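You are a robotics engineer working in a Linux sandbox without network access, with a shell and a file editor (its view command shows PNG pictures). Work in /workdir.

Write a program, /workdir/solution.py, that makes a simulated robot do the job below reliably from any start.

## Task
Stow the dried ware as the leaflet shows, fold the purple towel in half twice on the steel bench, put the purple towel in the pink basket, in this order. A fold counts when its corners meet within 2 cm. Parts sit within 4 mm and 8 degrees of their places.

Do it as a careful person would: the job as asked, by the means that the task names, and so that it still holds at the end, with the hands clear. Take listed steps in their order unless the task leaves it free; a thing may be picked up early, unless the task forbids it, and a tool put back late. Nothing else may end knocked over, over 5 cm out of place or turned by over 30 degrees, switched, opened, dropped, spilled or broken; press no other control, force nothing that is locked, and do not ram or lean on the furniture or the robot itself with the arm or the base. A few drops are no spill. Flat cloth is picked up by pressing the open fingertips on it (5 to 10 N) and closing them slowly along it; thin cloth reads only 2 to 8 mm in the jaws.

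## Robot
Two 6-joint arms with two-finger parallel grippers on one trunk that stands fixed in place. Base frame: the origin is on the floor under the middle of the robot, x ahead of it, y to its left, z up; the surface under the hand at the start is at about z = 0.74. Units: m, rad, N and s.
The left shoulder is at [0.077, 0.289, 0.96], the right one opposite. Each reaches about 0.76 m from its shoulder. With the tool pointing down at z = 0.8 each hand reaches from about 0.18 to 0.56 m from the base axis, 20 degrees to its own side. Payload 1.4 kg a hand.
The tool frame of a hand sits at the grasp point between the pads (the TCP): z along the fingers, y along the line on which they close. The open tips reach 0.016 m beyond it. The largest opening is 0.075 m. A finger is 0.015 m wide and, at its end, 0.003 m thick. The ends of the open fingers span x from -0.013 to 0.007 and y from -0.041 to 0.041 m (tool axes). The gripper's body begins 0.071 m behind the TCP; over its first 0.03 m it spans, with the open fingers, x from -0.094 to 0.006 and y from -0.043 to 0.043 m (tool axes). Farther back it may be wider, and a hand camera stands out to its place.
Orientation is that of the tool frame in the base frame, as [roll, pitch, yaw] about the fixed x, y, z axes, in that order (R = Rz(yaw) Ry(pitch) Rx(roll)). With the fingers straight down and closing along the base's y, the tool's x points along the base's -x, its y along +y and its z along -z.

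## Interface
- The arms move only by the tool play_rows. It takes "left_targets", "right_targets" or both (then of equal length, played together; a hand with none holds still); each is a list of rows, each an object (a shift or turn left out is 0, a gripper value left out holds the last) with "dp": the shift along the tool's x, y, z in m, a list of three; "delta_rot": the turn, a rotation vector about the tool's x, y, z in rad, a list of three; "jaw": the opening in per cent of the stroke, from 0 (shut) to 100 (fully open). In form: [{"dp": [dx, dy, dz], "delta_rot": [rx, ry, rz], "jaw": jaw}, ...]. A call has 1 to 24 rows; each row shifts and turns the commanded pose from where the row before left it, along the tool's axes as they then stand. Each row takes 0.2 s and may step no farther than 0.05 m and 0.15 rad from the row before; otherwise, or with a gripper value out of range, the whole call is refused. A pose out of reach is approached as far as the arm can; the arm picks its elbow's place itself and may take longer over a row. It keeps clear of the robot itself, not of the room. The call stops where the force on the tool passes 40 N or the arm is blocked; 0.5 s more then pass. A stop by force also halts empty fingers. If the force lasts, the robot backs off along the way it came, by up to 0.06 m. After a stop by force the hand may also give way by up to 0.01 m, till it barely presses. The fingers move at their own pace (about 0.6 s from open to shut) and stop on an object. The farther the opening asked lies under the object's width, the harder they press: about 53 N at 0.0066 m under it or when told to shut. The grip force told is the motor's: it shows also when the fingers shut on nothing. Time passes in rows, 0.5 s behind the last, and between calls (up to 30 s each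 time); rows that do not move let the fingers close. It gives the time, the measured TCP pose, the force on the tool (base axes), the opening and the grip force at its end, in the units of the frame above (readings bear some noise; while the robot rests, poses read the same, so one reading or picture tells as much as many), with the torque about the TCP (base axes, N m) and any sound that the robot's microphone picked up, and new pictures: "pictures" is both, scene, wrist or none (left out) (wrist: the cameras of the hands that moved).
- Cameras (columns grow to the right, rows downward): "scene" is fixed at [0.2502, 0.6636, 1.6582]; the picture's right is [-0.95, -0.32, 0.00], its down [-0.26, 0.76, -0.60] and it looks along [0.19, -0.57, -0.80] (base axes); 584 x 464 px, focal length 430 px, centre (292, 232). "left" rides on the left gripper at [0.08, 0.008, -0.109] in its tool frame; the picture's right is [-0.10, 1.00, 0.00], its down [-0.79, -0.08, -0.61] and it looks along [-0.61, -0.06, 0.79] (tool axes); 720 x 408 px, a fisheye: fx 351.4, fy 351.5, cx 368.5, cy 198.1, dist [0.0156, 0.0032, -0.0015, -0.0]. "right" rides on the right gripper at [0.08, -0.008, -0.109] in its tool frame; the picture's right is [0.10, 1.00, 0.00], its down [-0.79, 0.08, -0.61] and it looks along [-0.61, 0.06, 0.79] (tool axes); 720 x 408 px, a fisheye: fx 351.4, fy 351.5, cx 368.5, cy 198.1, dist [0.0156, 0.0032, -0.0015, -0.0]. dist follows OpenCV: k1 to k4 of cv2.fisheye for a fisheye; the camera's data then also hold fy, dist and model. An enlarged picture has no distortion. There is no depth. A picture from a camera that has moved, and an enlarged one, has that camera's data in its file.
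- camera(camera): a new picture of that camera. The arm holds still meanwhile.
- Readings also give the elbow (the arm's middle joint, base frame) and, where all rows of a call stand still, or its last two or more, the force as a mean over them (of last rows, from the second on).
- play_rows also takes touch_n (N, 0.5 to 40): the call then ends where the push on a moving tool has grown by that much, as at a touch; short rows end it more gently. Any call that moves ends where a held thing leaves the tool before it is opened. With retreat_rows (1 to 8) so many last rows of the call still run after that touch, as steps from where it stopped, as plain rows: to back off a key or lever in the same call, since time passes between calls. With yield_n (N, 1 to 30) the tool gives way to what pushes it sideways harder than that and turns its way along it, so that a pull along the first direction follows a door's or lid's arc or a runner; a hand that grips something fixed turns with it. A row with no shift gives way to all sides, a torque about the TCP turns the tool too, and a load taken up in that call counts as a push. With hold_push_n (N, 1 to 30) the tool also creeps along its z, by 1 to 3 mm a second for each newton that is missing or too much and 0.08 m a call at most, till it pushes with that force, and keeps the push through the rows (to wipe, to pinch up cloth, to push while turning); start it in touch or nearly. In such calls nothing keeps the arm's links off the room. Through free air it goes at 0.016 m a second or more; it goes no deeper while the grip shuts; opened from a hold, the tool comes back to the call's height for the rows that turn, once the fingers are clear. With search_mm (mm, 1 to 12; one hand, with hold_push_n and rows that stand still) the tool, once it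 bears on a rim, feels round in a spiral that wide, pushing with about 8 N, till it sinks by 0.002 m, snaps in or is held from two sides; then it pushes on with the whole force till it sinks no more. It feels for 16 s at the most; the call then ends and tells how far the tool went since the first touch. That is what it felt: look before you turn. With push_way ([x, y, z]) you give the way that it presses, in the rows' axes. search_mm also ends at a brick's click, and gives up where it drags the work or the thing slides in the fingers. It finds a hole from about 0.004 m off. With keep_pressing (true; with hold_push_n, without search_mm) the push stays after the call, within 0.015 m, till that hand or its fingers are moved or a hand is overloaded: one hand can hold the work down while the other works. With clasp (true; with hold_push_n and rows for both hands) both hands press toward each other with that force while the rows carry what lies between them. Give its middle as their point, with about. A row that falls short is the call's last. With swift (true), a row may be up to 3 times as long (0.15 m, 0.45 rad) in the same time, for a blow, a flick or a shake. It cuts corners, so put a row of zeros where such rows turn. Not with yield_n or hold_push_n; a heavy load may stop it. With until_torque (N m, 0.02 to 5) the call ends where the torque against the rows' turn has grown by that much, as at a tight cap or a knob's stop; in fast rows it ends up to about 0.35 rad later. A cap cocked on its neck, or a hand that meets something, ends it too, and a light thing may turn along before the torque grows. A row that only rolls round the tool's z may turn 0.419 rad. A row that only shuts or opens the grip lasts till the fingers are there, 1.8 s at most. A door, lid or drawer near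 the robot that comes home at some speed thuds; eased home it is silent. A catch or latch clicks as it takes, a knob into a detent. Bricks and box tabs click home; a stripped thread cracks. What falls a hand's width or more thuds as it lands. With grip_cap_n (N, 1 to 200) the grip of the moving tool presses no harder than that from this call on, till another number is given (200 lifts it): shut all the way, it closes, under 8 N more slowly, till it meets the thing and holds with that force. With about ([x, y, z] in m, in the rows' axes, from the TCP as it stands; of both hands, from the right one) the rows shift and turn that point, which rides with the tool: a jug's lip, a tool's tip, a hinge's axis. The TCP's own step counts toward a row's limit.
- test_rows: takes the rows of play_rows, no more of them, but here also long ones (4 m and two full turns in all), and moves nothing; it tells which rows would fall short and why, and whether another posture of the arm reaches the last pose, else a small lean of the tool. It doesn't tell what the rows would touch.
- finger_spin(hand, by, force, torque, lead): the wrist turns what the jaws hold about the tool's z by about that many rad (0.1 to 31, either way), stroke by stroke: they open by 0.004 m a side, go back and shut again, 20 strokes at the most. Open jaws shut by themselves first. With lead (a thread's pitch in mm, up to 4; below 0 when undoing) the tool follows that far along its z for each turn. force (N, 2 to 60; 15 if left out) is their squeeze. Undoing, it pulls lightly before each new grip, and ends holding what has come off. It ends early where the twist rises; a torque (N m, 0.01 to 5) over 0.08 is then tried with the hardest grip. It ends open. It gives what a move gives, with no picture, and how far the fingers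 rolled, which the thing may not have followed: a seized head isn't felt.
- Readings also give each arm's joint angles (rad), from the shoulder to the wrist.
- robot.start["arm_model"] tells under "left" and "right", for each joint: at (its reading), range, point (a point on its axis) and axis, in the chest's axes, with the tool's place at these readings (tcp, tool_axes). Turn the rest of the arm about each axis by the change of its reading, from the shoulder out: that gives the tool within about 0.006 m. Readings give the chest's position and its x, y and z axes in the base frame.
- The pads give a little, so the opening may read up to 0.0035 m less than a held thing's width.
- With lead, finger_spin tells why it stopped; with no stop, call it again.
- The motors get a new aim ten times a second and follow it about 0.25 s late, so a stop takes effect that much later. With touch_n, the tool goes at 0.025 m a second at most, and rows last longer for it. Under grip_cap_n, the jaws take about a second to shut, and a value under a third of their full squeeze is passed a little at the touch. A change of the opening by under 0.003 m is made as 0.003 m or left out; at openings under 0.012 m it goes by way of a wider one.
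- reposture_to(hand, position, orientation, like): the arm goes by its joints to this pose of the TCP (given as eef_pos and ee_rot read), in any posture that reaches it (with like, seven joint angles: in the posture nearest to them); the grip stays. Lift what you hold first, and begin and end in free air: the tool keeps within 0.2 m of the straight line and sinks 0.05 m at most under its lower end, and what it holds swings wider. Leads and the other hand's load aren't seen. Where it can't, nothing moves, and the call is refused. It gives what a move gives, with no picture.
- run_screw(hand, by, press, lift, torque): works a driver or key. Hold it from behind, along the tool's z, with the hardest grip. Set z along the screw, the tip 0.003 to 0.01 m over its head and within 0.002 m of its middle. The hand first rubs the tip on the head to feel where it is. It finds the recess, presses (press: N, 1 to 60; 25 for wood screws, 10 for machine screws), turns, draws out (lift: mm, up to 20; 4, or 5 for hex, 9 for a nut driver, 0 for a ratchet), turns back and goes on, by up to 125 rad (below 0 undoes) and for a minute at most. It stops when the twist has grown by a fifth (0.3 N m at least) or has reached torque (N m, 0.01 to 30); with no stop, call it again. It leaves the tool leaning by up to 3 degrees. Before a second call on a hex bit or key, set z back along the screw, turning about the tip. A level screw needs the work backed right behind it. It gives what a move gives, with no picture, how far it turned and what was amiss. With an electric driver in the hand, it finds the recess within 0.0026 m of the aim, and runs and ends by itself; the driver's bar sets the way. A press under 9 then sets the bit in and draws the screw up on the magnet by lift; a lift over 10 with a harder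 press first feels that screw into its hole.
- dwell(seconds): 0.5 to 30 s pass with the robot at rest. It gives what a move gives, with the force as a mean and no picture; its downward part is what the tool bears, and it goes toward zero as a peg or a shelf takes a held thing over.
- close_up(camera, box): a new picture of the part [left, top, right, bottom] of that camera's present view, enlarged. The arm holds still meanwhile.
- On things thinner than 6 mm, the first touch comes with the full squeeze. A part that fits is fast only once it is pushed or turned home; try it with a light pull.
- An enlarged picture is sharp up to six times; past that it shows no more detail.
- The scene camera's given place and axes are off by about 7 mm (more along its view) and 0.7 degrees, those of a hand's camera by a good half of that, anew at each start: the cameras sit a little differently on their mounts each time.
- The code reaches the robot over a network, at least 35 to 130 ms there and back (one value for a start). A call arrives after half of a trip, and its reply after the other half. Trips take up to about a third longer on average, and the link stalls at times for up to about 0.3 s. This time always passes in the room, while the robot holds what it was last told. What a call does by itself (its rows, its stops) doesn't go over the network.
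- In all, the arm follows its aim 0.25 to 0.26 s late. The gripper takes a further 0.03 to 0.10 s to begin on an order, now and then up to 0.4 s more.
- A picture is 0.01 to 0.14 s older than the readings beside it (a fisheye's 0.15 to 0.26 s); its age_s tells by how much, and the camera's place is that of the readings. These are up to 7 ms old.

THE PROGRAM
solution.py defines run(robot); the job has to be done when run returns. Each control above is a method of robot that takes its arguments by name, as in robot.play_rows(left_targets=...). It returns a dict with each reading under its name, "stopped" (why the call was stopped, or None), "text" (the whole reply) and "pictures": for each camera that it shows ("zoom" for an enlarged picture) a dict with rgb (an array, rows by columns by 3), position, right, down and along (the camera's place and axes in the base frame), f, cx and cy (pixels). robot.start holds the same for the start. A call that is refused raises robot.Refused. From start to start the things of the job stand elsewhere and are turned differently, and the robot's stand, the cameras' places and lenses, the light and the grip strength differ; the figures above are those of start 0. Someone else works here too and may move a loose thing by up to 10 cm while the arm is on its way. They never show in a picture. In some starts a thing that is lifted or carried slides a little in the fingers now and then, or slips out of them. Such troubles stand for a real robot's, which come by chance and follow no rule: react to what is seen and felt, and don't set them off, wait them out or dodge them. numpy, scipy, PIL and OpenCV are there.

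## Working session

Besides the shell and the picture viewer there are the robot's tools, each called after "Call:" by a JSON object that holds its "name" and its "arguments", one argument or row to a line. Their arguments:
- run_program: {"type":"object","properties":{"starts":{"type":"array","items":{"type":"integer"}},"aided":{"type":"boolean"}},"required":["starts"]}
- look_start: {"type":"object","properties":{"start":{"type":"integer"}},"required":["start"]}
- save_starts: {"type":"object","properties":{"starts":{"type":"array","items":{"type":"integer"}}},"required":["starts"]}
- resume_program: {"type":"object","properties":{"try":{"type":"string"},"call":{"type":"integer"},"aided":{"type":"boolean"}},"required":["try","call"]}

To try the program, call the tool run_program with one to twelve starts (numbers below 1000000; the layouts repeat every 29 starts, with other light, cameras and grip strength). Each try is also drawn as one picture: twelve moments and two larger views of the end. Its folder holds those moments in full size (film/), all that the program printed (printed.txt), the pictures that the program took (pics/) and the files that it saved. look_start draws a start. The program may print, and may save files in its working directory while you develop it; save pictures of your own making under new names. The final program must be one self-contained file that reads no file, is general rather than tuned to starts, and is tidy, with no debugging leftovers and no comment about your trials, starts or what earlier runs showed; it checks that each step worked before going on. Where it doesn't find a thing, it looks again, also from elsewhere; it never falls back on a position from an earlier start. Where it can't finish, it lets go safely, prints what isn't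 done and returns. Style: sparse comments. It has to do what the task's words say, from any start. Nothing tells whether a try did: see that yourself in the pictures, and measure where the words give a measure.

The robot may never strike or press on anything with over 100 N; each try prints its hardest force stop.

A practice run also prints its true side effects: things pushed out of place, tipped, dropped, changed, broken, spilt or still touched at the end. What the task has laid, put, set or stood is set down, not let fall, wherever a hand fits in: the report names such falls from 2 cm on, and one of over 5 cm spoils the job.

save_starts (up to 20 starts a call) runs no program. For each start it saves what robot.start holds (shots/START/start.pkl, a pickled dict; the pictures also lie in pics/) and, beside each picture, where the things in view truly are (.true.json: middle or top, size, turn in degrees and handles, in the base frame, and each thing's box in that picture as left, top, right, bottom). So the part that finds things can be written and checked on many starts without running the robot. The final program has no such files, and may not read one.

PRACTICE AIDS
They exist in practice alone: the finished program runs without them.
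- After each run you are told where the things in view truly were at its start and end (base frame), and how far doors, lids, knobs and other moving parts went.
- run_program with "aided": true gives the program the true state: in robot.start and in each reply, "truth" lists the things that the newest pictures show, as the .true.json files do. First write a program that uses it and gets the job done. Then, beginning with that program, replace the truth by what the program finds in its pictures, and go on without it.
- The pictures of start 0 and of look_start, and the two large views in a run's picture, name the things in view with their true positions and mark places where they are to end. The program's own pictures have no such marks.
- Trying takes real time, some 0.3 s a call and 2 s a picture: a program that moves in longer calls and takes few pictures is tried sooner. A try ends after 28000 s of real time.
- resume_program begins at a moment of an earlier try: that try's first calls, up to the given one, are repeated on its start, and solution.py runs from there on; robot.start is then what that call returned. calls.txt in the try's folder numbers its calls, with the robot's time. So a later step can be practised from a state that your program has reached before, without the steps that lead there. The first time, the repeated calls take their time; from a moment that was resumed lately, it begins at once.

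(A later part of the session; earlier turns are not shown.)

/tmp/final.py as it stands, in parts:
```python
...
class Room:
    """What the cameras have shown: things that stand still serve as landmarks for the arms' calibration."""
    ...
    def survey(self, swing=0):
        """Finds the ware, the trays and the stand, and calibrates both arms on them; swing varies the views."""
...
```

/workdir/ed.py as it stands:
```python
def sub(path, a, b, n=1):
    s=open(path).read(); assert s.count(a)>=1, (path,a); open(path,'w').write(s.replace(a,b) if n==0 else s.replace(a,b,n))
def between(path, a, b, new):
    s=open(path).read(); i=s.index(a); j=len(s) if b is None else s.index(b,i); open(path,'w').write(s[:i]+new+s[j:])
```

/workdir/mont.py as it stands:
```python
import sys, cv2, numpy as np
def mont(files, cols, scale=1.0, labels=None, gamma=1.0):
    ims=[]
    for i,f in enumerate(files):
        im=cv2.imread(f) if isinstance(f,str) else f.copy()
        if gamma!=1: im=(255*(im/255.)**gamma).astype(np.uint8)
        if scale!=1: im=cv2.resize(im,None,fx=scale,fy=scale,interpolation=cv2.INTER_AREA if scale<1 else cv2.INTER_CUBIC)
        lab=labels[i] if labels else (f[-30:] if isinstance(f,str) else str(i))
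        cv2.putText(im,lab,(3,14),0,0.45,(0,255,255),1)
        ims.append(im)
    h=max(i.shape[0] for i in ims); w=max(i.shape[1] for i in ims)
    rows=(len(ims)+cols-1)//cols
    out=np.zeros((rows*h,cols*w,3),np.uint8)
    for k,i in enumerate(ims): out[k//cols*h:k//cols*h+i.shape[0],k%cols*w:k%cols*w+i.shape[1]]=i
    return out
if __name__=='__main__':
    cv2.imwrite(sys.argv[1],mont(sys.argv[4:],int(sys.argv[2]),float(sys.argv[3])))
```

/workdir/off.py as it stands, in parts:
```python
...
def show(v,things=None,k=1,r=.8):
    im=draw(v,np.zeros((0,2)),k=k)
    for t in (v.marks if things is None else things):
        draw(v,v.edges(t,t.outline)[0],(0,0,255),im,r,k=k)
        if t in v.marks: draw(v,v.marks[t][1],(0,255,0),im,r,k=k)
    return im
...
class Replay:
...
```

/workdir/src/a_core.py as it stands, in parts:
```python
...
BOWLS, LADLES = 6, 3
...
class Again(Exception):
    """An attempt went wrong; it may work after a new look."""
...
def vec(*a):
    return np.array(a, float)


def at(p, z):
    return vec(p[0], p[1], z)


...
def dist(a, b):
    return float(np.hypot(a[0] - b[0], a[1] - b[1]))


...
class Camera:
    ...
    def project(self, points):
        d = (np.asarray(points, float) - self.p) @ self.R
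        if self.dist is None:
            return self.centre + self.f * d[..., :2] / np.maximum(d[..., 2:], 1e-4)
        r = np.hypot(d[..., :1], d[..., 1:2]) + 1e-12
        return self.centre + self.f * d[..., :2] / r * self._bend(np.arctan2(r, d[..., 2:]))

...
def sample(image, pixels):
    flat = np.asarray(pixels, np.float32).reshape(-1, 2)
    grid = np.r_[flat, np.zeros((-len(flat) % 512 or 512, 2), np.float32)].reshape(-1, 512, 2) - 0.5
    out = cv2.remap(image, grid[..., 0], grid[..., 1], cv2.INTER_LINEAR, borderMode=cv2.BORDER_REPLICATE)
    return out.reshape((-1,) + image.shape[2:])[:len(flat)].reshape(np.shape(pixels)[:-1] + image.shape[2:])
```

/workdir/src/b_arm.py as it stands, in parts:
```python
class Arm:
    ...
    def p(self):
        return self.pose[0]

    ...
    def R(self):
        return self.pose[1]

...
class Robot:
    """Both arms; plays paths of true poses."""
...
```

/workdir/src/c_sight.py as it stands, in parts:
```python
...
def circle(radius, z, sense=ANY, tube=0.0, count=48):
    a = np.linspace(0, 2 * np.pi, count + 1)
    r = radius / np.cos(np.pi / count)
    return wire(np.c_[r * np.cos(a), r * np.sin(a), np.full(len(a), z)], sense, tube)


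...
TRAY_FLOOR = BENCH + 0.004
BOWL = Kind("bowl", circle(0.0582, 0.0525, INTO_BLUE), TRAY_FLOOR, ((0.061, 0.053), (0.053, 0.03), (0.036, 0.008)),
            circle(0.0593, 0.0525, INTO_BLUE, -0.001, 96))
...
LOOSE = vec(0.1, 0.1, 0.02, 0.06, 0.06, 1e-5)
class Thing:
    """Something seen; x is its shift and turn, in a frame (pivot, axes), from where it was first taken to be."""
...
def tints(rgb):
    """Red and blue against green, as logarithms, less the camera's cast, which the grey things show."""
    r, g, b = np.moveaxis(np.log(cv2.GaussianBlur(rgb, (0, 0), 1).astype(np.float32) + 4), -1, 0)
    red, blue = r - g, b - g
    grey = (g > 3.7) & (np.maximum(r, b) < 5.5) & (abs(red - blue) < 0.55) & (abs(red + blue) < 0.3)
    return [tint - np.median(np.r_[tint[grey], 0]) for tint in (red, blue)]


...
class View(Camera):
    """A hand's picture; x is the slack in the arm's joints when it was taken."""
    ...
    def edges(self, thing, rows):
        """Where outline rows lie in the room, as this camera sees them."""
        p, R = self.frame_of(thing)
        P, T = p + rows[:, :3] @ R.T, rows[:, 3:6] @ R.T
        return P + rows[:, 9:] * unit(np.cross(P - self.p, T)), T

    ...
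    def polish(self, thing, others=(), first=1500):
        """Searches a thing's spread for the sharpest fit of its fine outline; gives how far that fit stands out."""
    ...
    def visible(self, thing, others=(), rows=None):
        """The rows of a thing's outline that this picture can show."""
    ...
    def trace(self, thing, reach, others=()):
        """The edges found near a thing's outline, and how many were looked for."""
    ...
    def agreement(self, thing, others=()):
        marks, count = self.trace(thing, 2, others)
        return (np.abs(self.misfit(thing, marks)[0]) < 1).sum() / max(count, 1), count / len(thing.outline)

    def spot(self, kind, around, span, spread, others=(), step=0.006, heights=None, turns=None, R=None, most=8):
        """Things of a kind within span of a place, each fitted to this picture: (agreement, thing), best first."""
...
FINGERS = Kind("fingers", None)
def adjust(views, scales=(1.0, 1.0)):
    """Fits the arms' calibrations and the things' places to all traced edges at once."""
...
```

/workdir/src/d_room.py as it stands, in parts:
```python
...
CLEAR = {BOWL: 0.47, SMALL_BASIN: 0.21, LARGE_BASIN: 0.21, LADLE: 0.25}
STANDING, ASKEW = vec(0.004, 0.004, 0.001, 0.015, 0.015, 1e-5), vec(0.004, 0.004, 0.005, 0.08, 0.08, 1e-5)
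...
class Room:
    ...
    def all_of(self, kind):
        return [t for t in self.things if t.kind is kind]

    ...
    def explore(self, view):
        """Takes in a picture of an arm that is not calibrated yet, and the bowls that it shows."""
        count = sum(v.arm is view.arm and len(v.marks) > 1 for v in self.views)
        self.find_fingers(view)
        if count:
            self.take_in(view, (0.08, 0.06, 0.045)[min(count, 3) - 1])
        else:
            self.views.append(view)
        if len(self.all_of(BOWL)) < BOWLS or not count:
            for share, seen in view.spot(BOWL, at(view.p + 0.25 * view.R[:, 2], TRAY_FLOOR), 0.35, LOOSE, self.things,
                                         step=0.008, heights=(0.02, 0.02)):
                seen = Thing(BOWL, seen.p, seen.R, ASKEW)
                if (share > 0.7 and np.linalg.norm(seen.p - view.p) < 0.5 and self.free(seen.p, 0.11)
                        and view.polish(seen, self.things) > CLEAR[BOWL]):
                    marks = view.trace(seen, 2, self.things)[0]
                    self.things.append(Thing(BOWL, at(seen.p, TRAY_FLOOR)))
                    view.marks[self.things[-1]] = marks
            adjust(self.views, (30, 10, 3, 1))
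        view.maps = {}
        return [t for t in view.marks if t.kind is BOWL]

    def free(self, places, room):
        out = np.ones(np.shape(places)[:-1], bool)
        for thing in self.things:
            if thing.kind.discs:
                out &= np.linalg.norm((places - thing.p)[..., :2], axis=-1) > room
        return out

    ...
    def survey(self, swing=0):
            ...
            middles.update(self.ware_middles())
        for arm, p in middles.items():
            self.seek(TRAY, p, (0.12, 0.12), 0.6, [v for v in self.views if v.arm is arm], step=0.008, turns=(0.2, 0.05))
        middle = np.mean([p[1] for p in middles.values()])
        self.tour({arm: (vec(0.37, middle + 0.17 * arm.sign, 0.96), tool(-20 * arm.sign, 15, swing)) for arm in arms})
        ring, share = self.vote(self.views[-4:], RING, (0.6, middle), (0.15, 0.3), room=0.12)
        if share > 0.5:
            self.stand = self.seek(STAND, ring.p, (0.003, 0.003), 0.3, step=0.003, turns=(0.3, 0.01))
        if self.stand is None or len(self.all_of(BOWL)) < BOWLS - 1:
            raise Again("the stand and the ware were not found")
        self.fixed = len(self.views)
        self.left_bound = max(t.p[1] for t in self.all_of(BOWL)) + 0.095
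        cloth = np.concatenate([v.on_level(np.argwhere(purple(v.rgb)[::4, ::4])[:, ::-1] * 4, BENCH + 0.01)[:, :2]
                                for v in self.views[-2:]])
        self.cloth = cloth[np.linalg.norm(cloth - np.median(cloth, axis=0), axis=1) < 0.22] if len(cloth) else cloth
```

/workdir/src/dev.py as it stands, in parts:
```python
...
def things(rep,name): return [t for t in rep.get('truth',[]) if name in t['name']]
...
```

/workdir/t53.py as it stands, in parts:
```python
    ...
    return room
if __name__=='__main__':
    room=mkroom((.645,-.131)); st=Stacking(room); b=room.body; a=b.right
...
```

```bash
cd /workdir && sed -n 60,80p off.py; cat > t55.py <<'E'
from off import *
run=sys.argv[1]
r=Replay(run); b=Robot(r); room=Room(b)
oe=room.explore; ots=room.take_stock; IM=[]
def ex(v):
    o=oe(v); print(v.arm.side,''.join(t.kind.name[0] for t in v.marks),[(t.kind.name[0],*(t.p[:2]*1e3).round().astype(int).tolist()) for t in room.things if t.p[1]<0], np.degrees(v.arm.x[:6]).round(1)); 
    if v.arm.side==sys.argv[2]: IM.append(show(v,[t for t in room.things]+[t for t in v.marks if t.kind is FINGERS]))
    return o
room.explore=ex
op=View.polish
def pol(s,t,*a,**k):
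    o=op(s,t,*a,**k)
    if s.arm.side==sys.argv[2]: print('   polish',t.kind.name,t.p,'%.2f'%o)
    return o
View.polish=pol
osp=View.spot
def sp(s,*a,**k):
    o=osp(s,*a,**k)
    if s.arm.side==sys.argv[2]: print('   spot',[(round(x,2),t.p.round(3)) for x,t in o[:3]])
    return o
View.spot=sp
try: room.survey()
except Exception as e: print(repr(e))
cv2.imwrite('/tmp/m.png',mont(IM,2))
E
python3 t55.py 083_start130 right
```

```text
                n=sum(c in x[2].get('pictures',{}) for x in s.calls[i:]); p=dict(p,rgb=cv2.imread(f[-n])[...,::-1].copy())
            P[c]=p
        return dict(r,pictures=P)
    def __getattr__(s,name):
        def f(**k):
            while s.calls[s.i][0]!=name: s.i+=1
            s.i+=1; s.last=s.full(s.i-1); return s.last
        return f
def tape_views(run,b=None,only=None):
    r=Replay(run); b=b or Robot(r); V=[]
    for i,(name,k,rep) in enumerate(r.calls):
        if 'left_eef_pos' in rep: b.take(rep)
        if name in('camera','close_up') and k['camera']!='scene' and (not only or only(i)):
            rep=r.full(i)
            v=View(next(iter(rep['pictures'].values())),getattr(b,k['camera'])); v.truth=rep.get('truth'); v.call=i; v.reply=b.reply; V.append(v)
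    return b,V
left fbbbb [] [-0.  -0.6 -0.2 -1.1 -1.3 -0.1]
   spot [(np.float64(1.0), array([ 0.264, -0.699,  0.76 ])), (np.float64(0.76), array([ 0.434, -0.639,  0.74 ])), (np.float64(0.43), array([ 0.289, -0.51 ,  0.725]))]
   polish bowl [ 0.2648 -0.6991  0.7603] 0.69
   polish bowl [ 0.4327 -0.6401  0.7405] 0.47
right fbb [('b', 260, -687), ('b', 419, -615)] [ 0.  -0.1  0.2  0.6 -1.2 -0.4]
left fbbbb [('b', 262, -687), ('b', 421, -616)] [ 0.1 -0.5 -0.3 -1.4 -1.4  2.2]
right fb [('b', 249, -685), ('b', 418, -635)] [-0.  -0.2  0.1 -0.6 -2.7  5.9]
left fbbbb [] [-0.  -0.5 -0.4 -1.3 -1.3  2. ]
   spot [(np.float64(0.98), array([ 0.243, -0.719,  0.749])), (np.float64(0.61), array([ 0.267, -0.541,  0.793])), (np.float64(0.6), array([ 0.431, -0.675,  0.704]))]
   polish bowl [ 0.2431 -0.7199  0.7488] 0.66
right fb [('b', 220, -685)] [-0.   0.   0.4  4.3 -0.4  0.1]
left fbbbb [] [-0.  -0.5 -0.3 -1.4 -1.5  1.7]
   spot [(np.float64(0.91), array([ 0.243, -0.714,  0.758])), (np.float64(0.61), array([ 0.704, -0.724,  0.733])), (np.float64(0.58), array([ 0.425, -0.674,  0.714]))]
   polish bowl [ 0.2435 -0.7144  0.7587] 0.75
right fb [('b', 228, -684)] [ 0.   0.   0.4  3.6 -1.3  0.9]
left fbbt [] [ 0.  -0.4 -0.2 -1.8 -1.5  1.6]
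   spot [(np.float64(0.72), array([0.237, 0.022, 0.745])), (np.float64(0.64), array([ 0.435, -0.64 ,  0.739])), (np.float64(0.58), array([ 0.602, -0.47 ,  0.751]))]
right f [] [ 0.  -0.4  0.   0.   0.   0. ]
```

```bash
cd /workdir && cat > t56.py <<'E'
from off import *
SXY={}
for S,L in (((.595,-.131),(0,23)),((.645,-.081),(1,3,24,28)),((.595,-.081),(2,8,15,17,19)),((.595,-.181),(4,5,7,10,14,16,18,20,22)),((.645,-.031),(6,)),((.645,-.131),(9,11,12,13,21,25,26,27))):
    for l in L: SXY[l]=vec(*S,0)
BP=[(-245,391),(-356,492),(-356,290),(-134,492),(-134,290),(-355,-487)]
if __name__=='__main__':
  for run in sys.argv[1:]:
    S=SXY[int(run.split('start')[1])%29]; r=Replay(run); b=Robot(r); room=Room(b); out=[]
    op=View.polish
    def pol(s,t,*a,**k):
        sh=s.agreement(t,room.things)[0]; o=op(s,t,*a,**k)
        if t.kind is BOWL: out.append((min(dist(t.p,S+at(vec(*p)/1e3,0)) for p in BP)<.06,round(float(o),2),round(float(sh),2)))
        return o
    View.polish=pol
    try: room.survey(); res='ok'
    except Exception as e: res=repr(e)
    View.polish=op
    print(run,res,' '.join(v.arm.side[0]+':'+''.join(t.kind.name[0] for t in v.marks)[1:] for v in room.views),'| T',sorted(o[1:] for o in out if o[0])[:2],'F',[o[1:] for o in out if not o[0]],flush=True)
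E
(timeout 500 python3 t56.py $(ls runs | grep '^083') > /tmp/a.txt 2>&1 &  timeout 500 python3 t56.py $(ls runs | grep '^082') > /tmp/b.txt 2>&1; wait); cat /tmp/a.txt /tmp/b.txt
```

```text
083_start130 ok l:bbbbbts r: l:bbbbbts r: l:bbbbts r: l:bbbbts r: l:bbts r:t | T [(0.63, 1.0), (0.65, 0.97)] F [(0.47, 0.87)]
083_start131 ok l:bbbbbts r:bslts l:bbbbts r:bslts l:bbbbts r:bslt l:bbbbsts r:bslts l:bbsltts r:bbbltts | T [(0.62, 1.0), (0.65, 1.0)] F [(0.51, 0.88)]
083_start132 ok l:bbbbbts r:bbblstts l:bbbbbts r:blsts l:bbbbts r:blt l:bbbbts r:blsts l:bbblstts r:bbbbltts | T [(0.63, 0.98), (0.64, 0.96)] F []
083_start133 ok l:bbbbbts r:bbsts l:bbbbts r:bslt l:bbbbts r:bslt l:bbbbsts r:bslts l:bbbsltts r:bbltts | T [(0.63, 0.98), (0.64, 0.96)] F [(0.44, 0.91)]
083_start134 ok l:bbbbbts r:bblstts l:bbbbbts r:blsts l:bbbbts r:blt l:bbbbts r:blsts l:bbblstts r:bbbltts | T [(0.63, 1.0), (0.64, 0.98)] F []
083_start135 ok l:bbbbbts r:blsts l:bbbbts r:blst l:bbbbts r:blst l:bbbbsts r:blsts l:bblstts r:bbbltts | T [(0.63, 0.98), (0.64, 1.0)] F [(0.54, 1.0)]
083_start136 ok l:bbbbbts r:bbbblstts l:bbbbbts r:blsts l:bbbbts r:blt l:bbbbts r:blsts l:bbblstts r:bbbltts | T [(0.62, 0.97), (0.63, 0.98)] F []
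083_start137 ok l:bbbbbts r:blsts l:bbbbts r:blst l:bbbbbts r:blst l:bbbbts r:blsts l:bbblsbtts r:bbbbltts | T [(0.57, 1.0), (0.61, 1.0)] F [(0.44, 0.79)]
083_start138 ok l:bbbbbts r:bblstts l:bbbbts r:blsts l:bbbbts r:blst l:bbbbts r:blsts l:bblstts r:bbbltts | T [(0.63, 0.96), (0.64, 0.96)] F []
083_start139 ok l:bbbbbts r:bbslts l:bbbbbts r:bslts l:bbbbts r:bslt l:bbbbts r:bslts l:bbbsltts r:bbbbltts | T [(0.61, 1.0), (0.63, 0.96)] F []
083_start140 ok l:bbbbbsts r:bblsts l:bbbbbts r:blst l:bbbbts r:blsts l:bbbbsts r:blsts l:bbbblstts r:bbbltts | T [(0.53, 1.0), (0.56, 1.0)] F []
083_start141 ok l:bbbbsbts r:bbslts l:bbbts r:bslt l:bbbbbts r:bslt l:bbbbts r:bslts l:bbbsbltts r:bbbltts | T [(0.61, 0.98), (0.61, 1.0)] F []
082_start116 ok l:bbbbbsts r:bbsts l:bbbbbts r:blsts l:bbbbts r:blt l:bbbbts r:blsts l:bbblstts r:bbbltts | T [(0.63, 0.97), (0.63, 1.0)] F []
082_start117 ok l:bbbbsts r:blsts l:bbbbts r:blst l:bbbbbts r:blst l:bbbsbts r:blsts l:bblsbtts r:bbbltts | T [(0.59, 1.0), (0.6, 0.98)] F [(0.49, 0.97)]
082_start118 ok l:bbbbbts r:bslts l:bbbbts r:bslts l:bbbbts r:bslt l:bbbbsts r:bslts l:bbbsltts r:bbbbltts | T [(0.61, 0.98), (0.62, 0.98)] F [(0.45, 0.72)]
082_start119 ok l:bbbbbsts r:bslt l:bbbbts r:bslt l:bbbbts r:bslts l:bbbbsts r:bslts l:bbbbsltts r:bbbbltts | T [(0.64, 0.89), (0.64, 1.0)] F [(0.27, 0.71)]
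082_start120 ok l:bbbbbts r:bbblstts l:bbbbbts r:blsts l:bbbbts r:blt l:bbbbts r:blsts l:bbblstts r:bbbltts | T [(0.63, 0.98), (0.64, 1.0)] F []
082_start121 ok l:bbbbbts r:bbsltts l:bbbbbts r:bslts l:bbbbbts r:bslt l:bbbbts r:bslts l:bbbsltts r:bbbltts | T [(0.61, 1.0), (0.62, 1.0)] F []
082_start122 ok l:bbbbbstts r:blst l:bbbbts r:blst l:bbbbts r:blsts l:bbbbts r:blsts l:bbbblstts r:bbbltts | T [(0.62, 1.0), (0.63, 0.98)] F [(0.32, 0.88)]
082_start124 ok l:bbbbbts r:blsts l:bbbbbts r:blst l:bbbbts r:blsts l:bbbbsts r:blsts l:bbblstts r:bbbltts | T [(0.58, 1.0), (0.62, 0.98)] F []
082_start125 ok l:bbbbbts r:bblsts l:bbbbbts r:blsts l:bbbbts r:blst l:bbbbts r:blsts l:bbbblstts r:bbbbltts | T [(0.6, 1.0), (0.61, 1.0)] F []
082_start127 ok l:bbbbbts r:blsts l:bbbbbts r:blst l:bbbbts r:blst l:bbbbts r:blsts l:bbbblstts r:bbbbltts | T [(0.6, 1.0), (0.61, 0.96)] F []
```

```bash
cd /workdir && cat > t57.py <<'E'
from t56 import *
for run in sys.argv[1:]:
    S=SXY[int(run.split('start')[1])%29]; r=Replay(run); b=Robot(r); room=Room(b); out=[]
    op=View.polish
    def pol(s,t,*a,**k):
        o=op(s,t,*a,**k)
        if t.kind is BOWL:
            red,blue=tints(s.rgb); u=s.project(s.edges(t,s.visible(t,room.things,circle(.0597,.0525)))[0])
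            out.append((min(dist(t.p,S+at(vec(*p)/1e3,0)) for p in BP)<.06,round(float(np.median(sample(blue-red,u))),2)))
        return o
    View.polish=pol
    def stop(): raise Again()
    room.take_stock=stop
    try: room.survey(); res='ok'
    except Again as e: res=''
    View.polish=op
    print(run,'| T',sorted(o[1] for o in out if o[0]),'F',[o[1] for o in out if not o[0]],flush=True)
E
(timeout 500 python3 t57.py $(ls runs | grep '^083') > /tmp/a.txt 2>&1 &  timeout 500 python3 t57.py $(ls runs | grep '^082') > /tmp/b.txt 2>&1; wait); cat /tmp/a.txt /tmp/b.txt
```

```text
083_start130 | T [0.41, 0.42, 0.56, 0.58, 0.6] F [-0.01]
083_start131 | T [0.31, 0.34, 0.44, 0.48, 0.62] F [0.46]
083_start132 | T [0.3, 0.4, 0.49, 0.55, 0.6, 0.61] F []
083_start133 | T [0.38, 0.4, 0.43, 0.49, 0.56] F [0.29]
083_start134 | T [0.45, 0.45, 0.51, 0.58, 0.61, 0.63] F []
083_start135 | T [0.37, 0.4, 0.46, 0.53, 0.67] F [-0.03]
083_start136 | T [0.38, 0.41, 0.41, 0.47, 0.54, 0.59] F []
083_start137 | T [0.26, 0.45, 0.51, 0.52, 0.57] F [0.02]
083_start138 | T [0.35, 0.4, 0.42, 0.51, 0.52, 0.56] F []
083_start139 | T [0.35, 0.39, 0.44, 0.54, 0.56, 0.57] F []
083_start140 | T [0.26, 0.3, 0.47, 0.51, 0.59, 0.6] F []
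083_start141 | T [0.27, 0.44, 0.47, 0.55, 0.58] F []
082_start116 | T [0.36, 0.37, 0.51, 0.52, 0.57, 0.58] F []
082_start117 | T [0.36, 0.41, 0.54, 0.57, 0.63] F [-0.07]
082_start118 | T [0.35, 0.39, 0.51, 0.53, 0.65] F [0.33]
082_start119 | T [0.37, 0.4, 0.5, 0.57, 0.66] F [0.19]
082_start120 | T [0.29, 0.39, 0.44, 0.52, 0.54, 0.57] F []
082_start121 | T [0.33, 0.34, 0.45, 0.51, 0.51, 0.54] F []
082_start122 | T [0.34, 0.47, 0.47, 0.53, 0.58, 0.66] F [0.09]
082_start124 | T [0.36, 0.36, 0.39, 0.48, 0.48, 0.57] F []
082_start125 | T [0.36, 0.42, 0.48, 0.56, 0.6, 0.6] F []
082_start127 | T [0.3, 0.37, 0.45, 0.5, 0.52, 0.56] F []
```

```bash
cd /workdir && python3 - <<'E'
from ed import sub, between
between('src/d_room.py','''        if len(self.all_of(BOWL)) < BOWLS or not count:''','''        view.maps = {}''','''        if len(self.all_of(BOWL)) < BOWLS or not count:
            spotted = view.spot(BOWL, at(view.p + 0.25 * view.R[:, 2], TRAY_FLOOR), 0.35, LOOSE, self.things,
                                step=0.008, heights=(0.02, 0.02))
            bowls = [Thing(BOWL, t.p, t.R, ASKEW) for share, t in spotted if share > 0.7 and np.linalg.norm(t.p - view.p) < 0.5]
            clear = [view.polish(bowl, self.things) for bowl in bowls]
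            for bowl, score in zip(bowls, clear):
                # A basin's bright floor looks much like a bowl, but its edge is less clear.
                if score > max(CLEAR[BOWL], 0.87 * max(clear)) and self.free(bowl.p, 0.11):
                    marks = view.trace(bowl, 2, self.things)[0]
                    self.things.append(Thing(BOWL, at(bowl.p, TRAY_FLOOR)))
                    view.marks[self.things[-1]] = marks
            adjust(self.views, (30, 10, 3, 1))
''')
sub('src/d_room.py','''        view.maps = {}
        return [t for t in view.marks if t.kind is BOWL]
''','''        view.maps = {}
''')
sub('src/d_room.py','''        if self.stand is None or len(self.all_of(BOWL)) < BOWLS - 1:
''','''        rich = min(sum(v.arm is arm and len(v.marks) > 3 for v in self.views) for arm in arms)
        if self.stand is None or len(self.all_of(BOWL)) < BOWLS - 1 or rich < 3:
''')
E
grep -n "explore(\|take_stock()" src/*.py
(timeout 500 python3 t56.py $(ls runs | grep '^083') > /tmp/a.txt 2>&1 &  timeout 500 python3 t56.py $(ls runs | grep '^082') > /tmp/b.txt 2>&1; wait); cat /tmp/a.txt /tmp/b.txt | cut -d'|' -f1
```

```text
src/d_room.py:107:    def explore(self, view):
src/d_room.py:216:            self.explore(self.snap(arm))
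src/d_room.py:232:            self.take_stock()
083_start130 ok l:bbbbbts r:bbbbsltts l:bbbbbts r:bslts l:bbbbts r:bslt l:bbbbts r:bslts l:bbbsltts r:bbbltts 
083_start131 ok l:bbbbbts r:bslts l:bbbbts r:bslts l:bbbbts r:bslt l:bbbbsts r:bslts l:bbsltts r:bbbltts 
083_start132 ok l:bbbbbts r:bbblstts l:bbbbbts r:blsts l:bbbbts r:blt l:bbbbts r:blsts l:bbblstts r:bbbbltts 
083_start133 ok l:bbbbbts r:bbsts l:bbbbts r:bslt l:bbbbts r:bslt l:bbbbsts r:bslts l:bbbsltts r:bbltts 
083_start134 ok l:bbbbbts r:bblstts l:bbbbbts r:blsts l:bbbbts r:blt l:bbbbts r:blsts l:bbblstts r:bbbltts 
083_start135 ok l:bbbbbts r:blsts l:bbbbts r:blst l:bbbbts r:blst l:bbbbsts r:blsts l:bblstts r:bbbltts 
083_start136 ok l:bbbbbts r:bbbblstts l:bbbbbts r:blsts l:bbbbts r:blt l:bbbbts r:blsts l:bbblstts r:bbbltts 
083_start137 ok l:bbbbbts r:blsts l:bbbbts r:blst l:bbbbbts r:blst l:bbbbts r:blsts l:bbblsbtts r:bbbbltts 
083_start138 ok l:bbbbbts r:bblstts l:bbbbts r:blsts l:bbbbts r:blst l:bbbbts r:blsts l:bblstts r:bbbltts 
083_start139 ok l:bbbbbts r:bbslts l:bbbbbts r:bslts l:bbbbts r:bslt l:bbbbts r:bslts l:bbbsltts r:bbbbltts 
083_start140 ok l:bbbbbsts r:bblsts l:bbbbbts r:blst l:bbbbts r:blsts l:bbbbsts r:blsts l:bbbblstts r:bbbltts 
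083_start141 ok l:bbbbsbts r:bbslts l:bbbts r:bslt l:bbbbbts r:bslt l:bbbbts r:bslts l:bbbsbltts r:bbbltts 
082_start116 ok l:bbbbbsts r:bbsts l:bbbbbts r:blsts l:bbbbts r:blt l:bbbbts r:blsts l:bbblstts r:bbbltts 
082_start117 ok l:bbbbsts r:blsts l:bbbbts r:blst l:bbbbbts r:blst l:bbbsbts r:blsts l:bblsbtts r:bbbltts 
082_start118 ok l:bbbbbts r:bslts l:bbbbts r:bslts l:bbbbts r:bslt l:bbbbsts r:bslts l:bbbsltts r:bbbbltts 
082_start119 ok l:bbbbbsts r:bslt l:bbbbts r:bslt l:bbbbts r:bslts l:bbbbsts r:bslts l:bbbbsltts r:bbbbltts 
082_start120 ok l:bbbbbts r:bbblstts l:bbbbbts r:blsts l:bbbbts r:blt l:bbbbts r:blsts l:bbblstts r:bbbltts 
082_start121 ok l:bbbbbts r:bbsltts l:bbbbbts r:bslts l:bbbbbts r:bslt l:bbbbts r:bslts l:bbbsltts r:bbbltts 
082_start122 ok l:bbbbbstts r:blst l:bbbbts r:blst l:bbbbts r:blsts l:bbbbts r:blsts l:bbbblstts r:bbbltts 
082_start124 ok l:bbbbbts r:blsts l:bbbbbts r:blst l:bbbbts r:blsts l:bbbbsts r:blsts l:bbblstts r:bbbltts 
082_start125 ok l:bbbbbts r:bblsts l:bbbbbts r:blsts l:bbbbts r:blst l:bbbbts r:blsts l:bbbblstts r:bbbbltts 
082_start127 ok l:bbbbbts r:blsts l:bbbbbts r:blst l:bbbbts r:blst l:bbbbts r:blsts l:bbbblstts r:bbbbltts 
```

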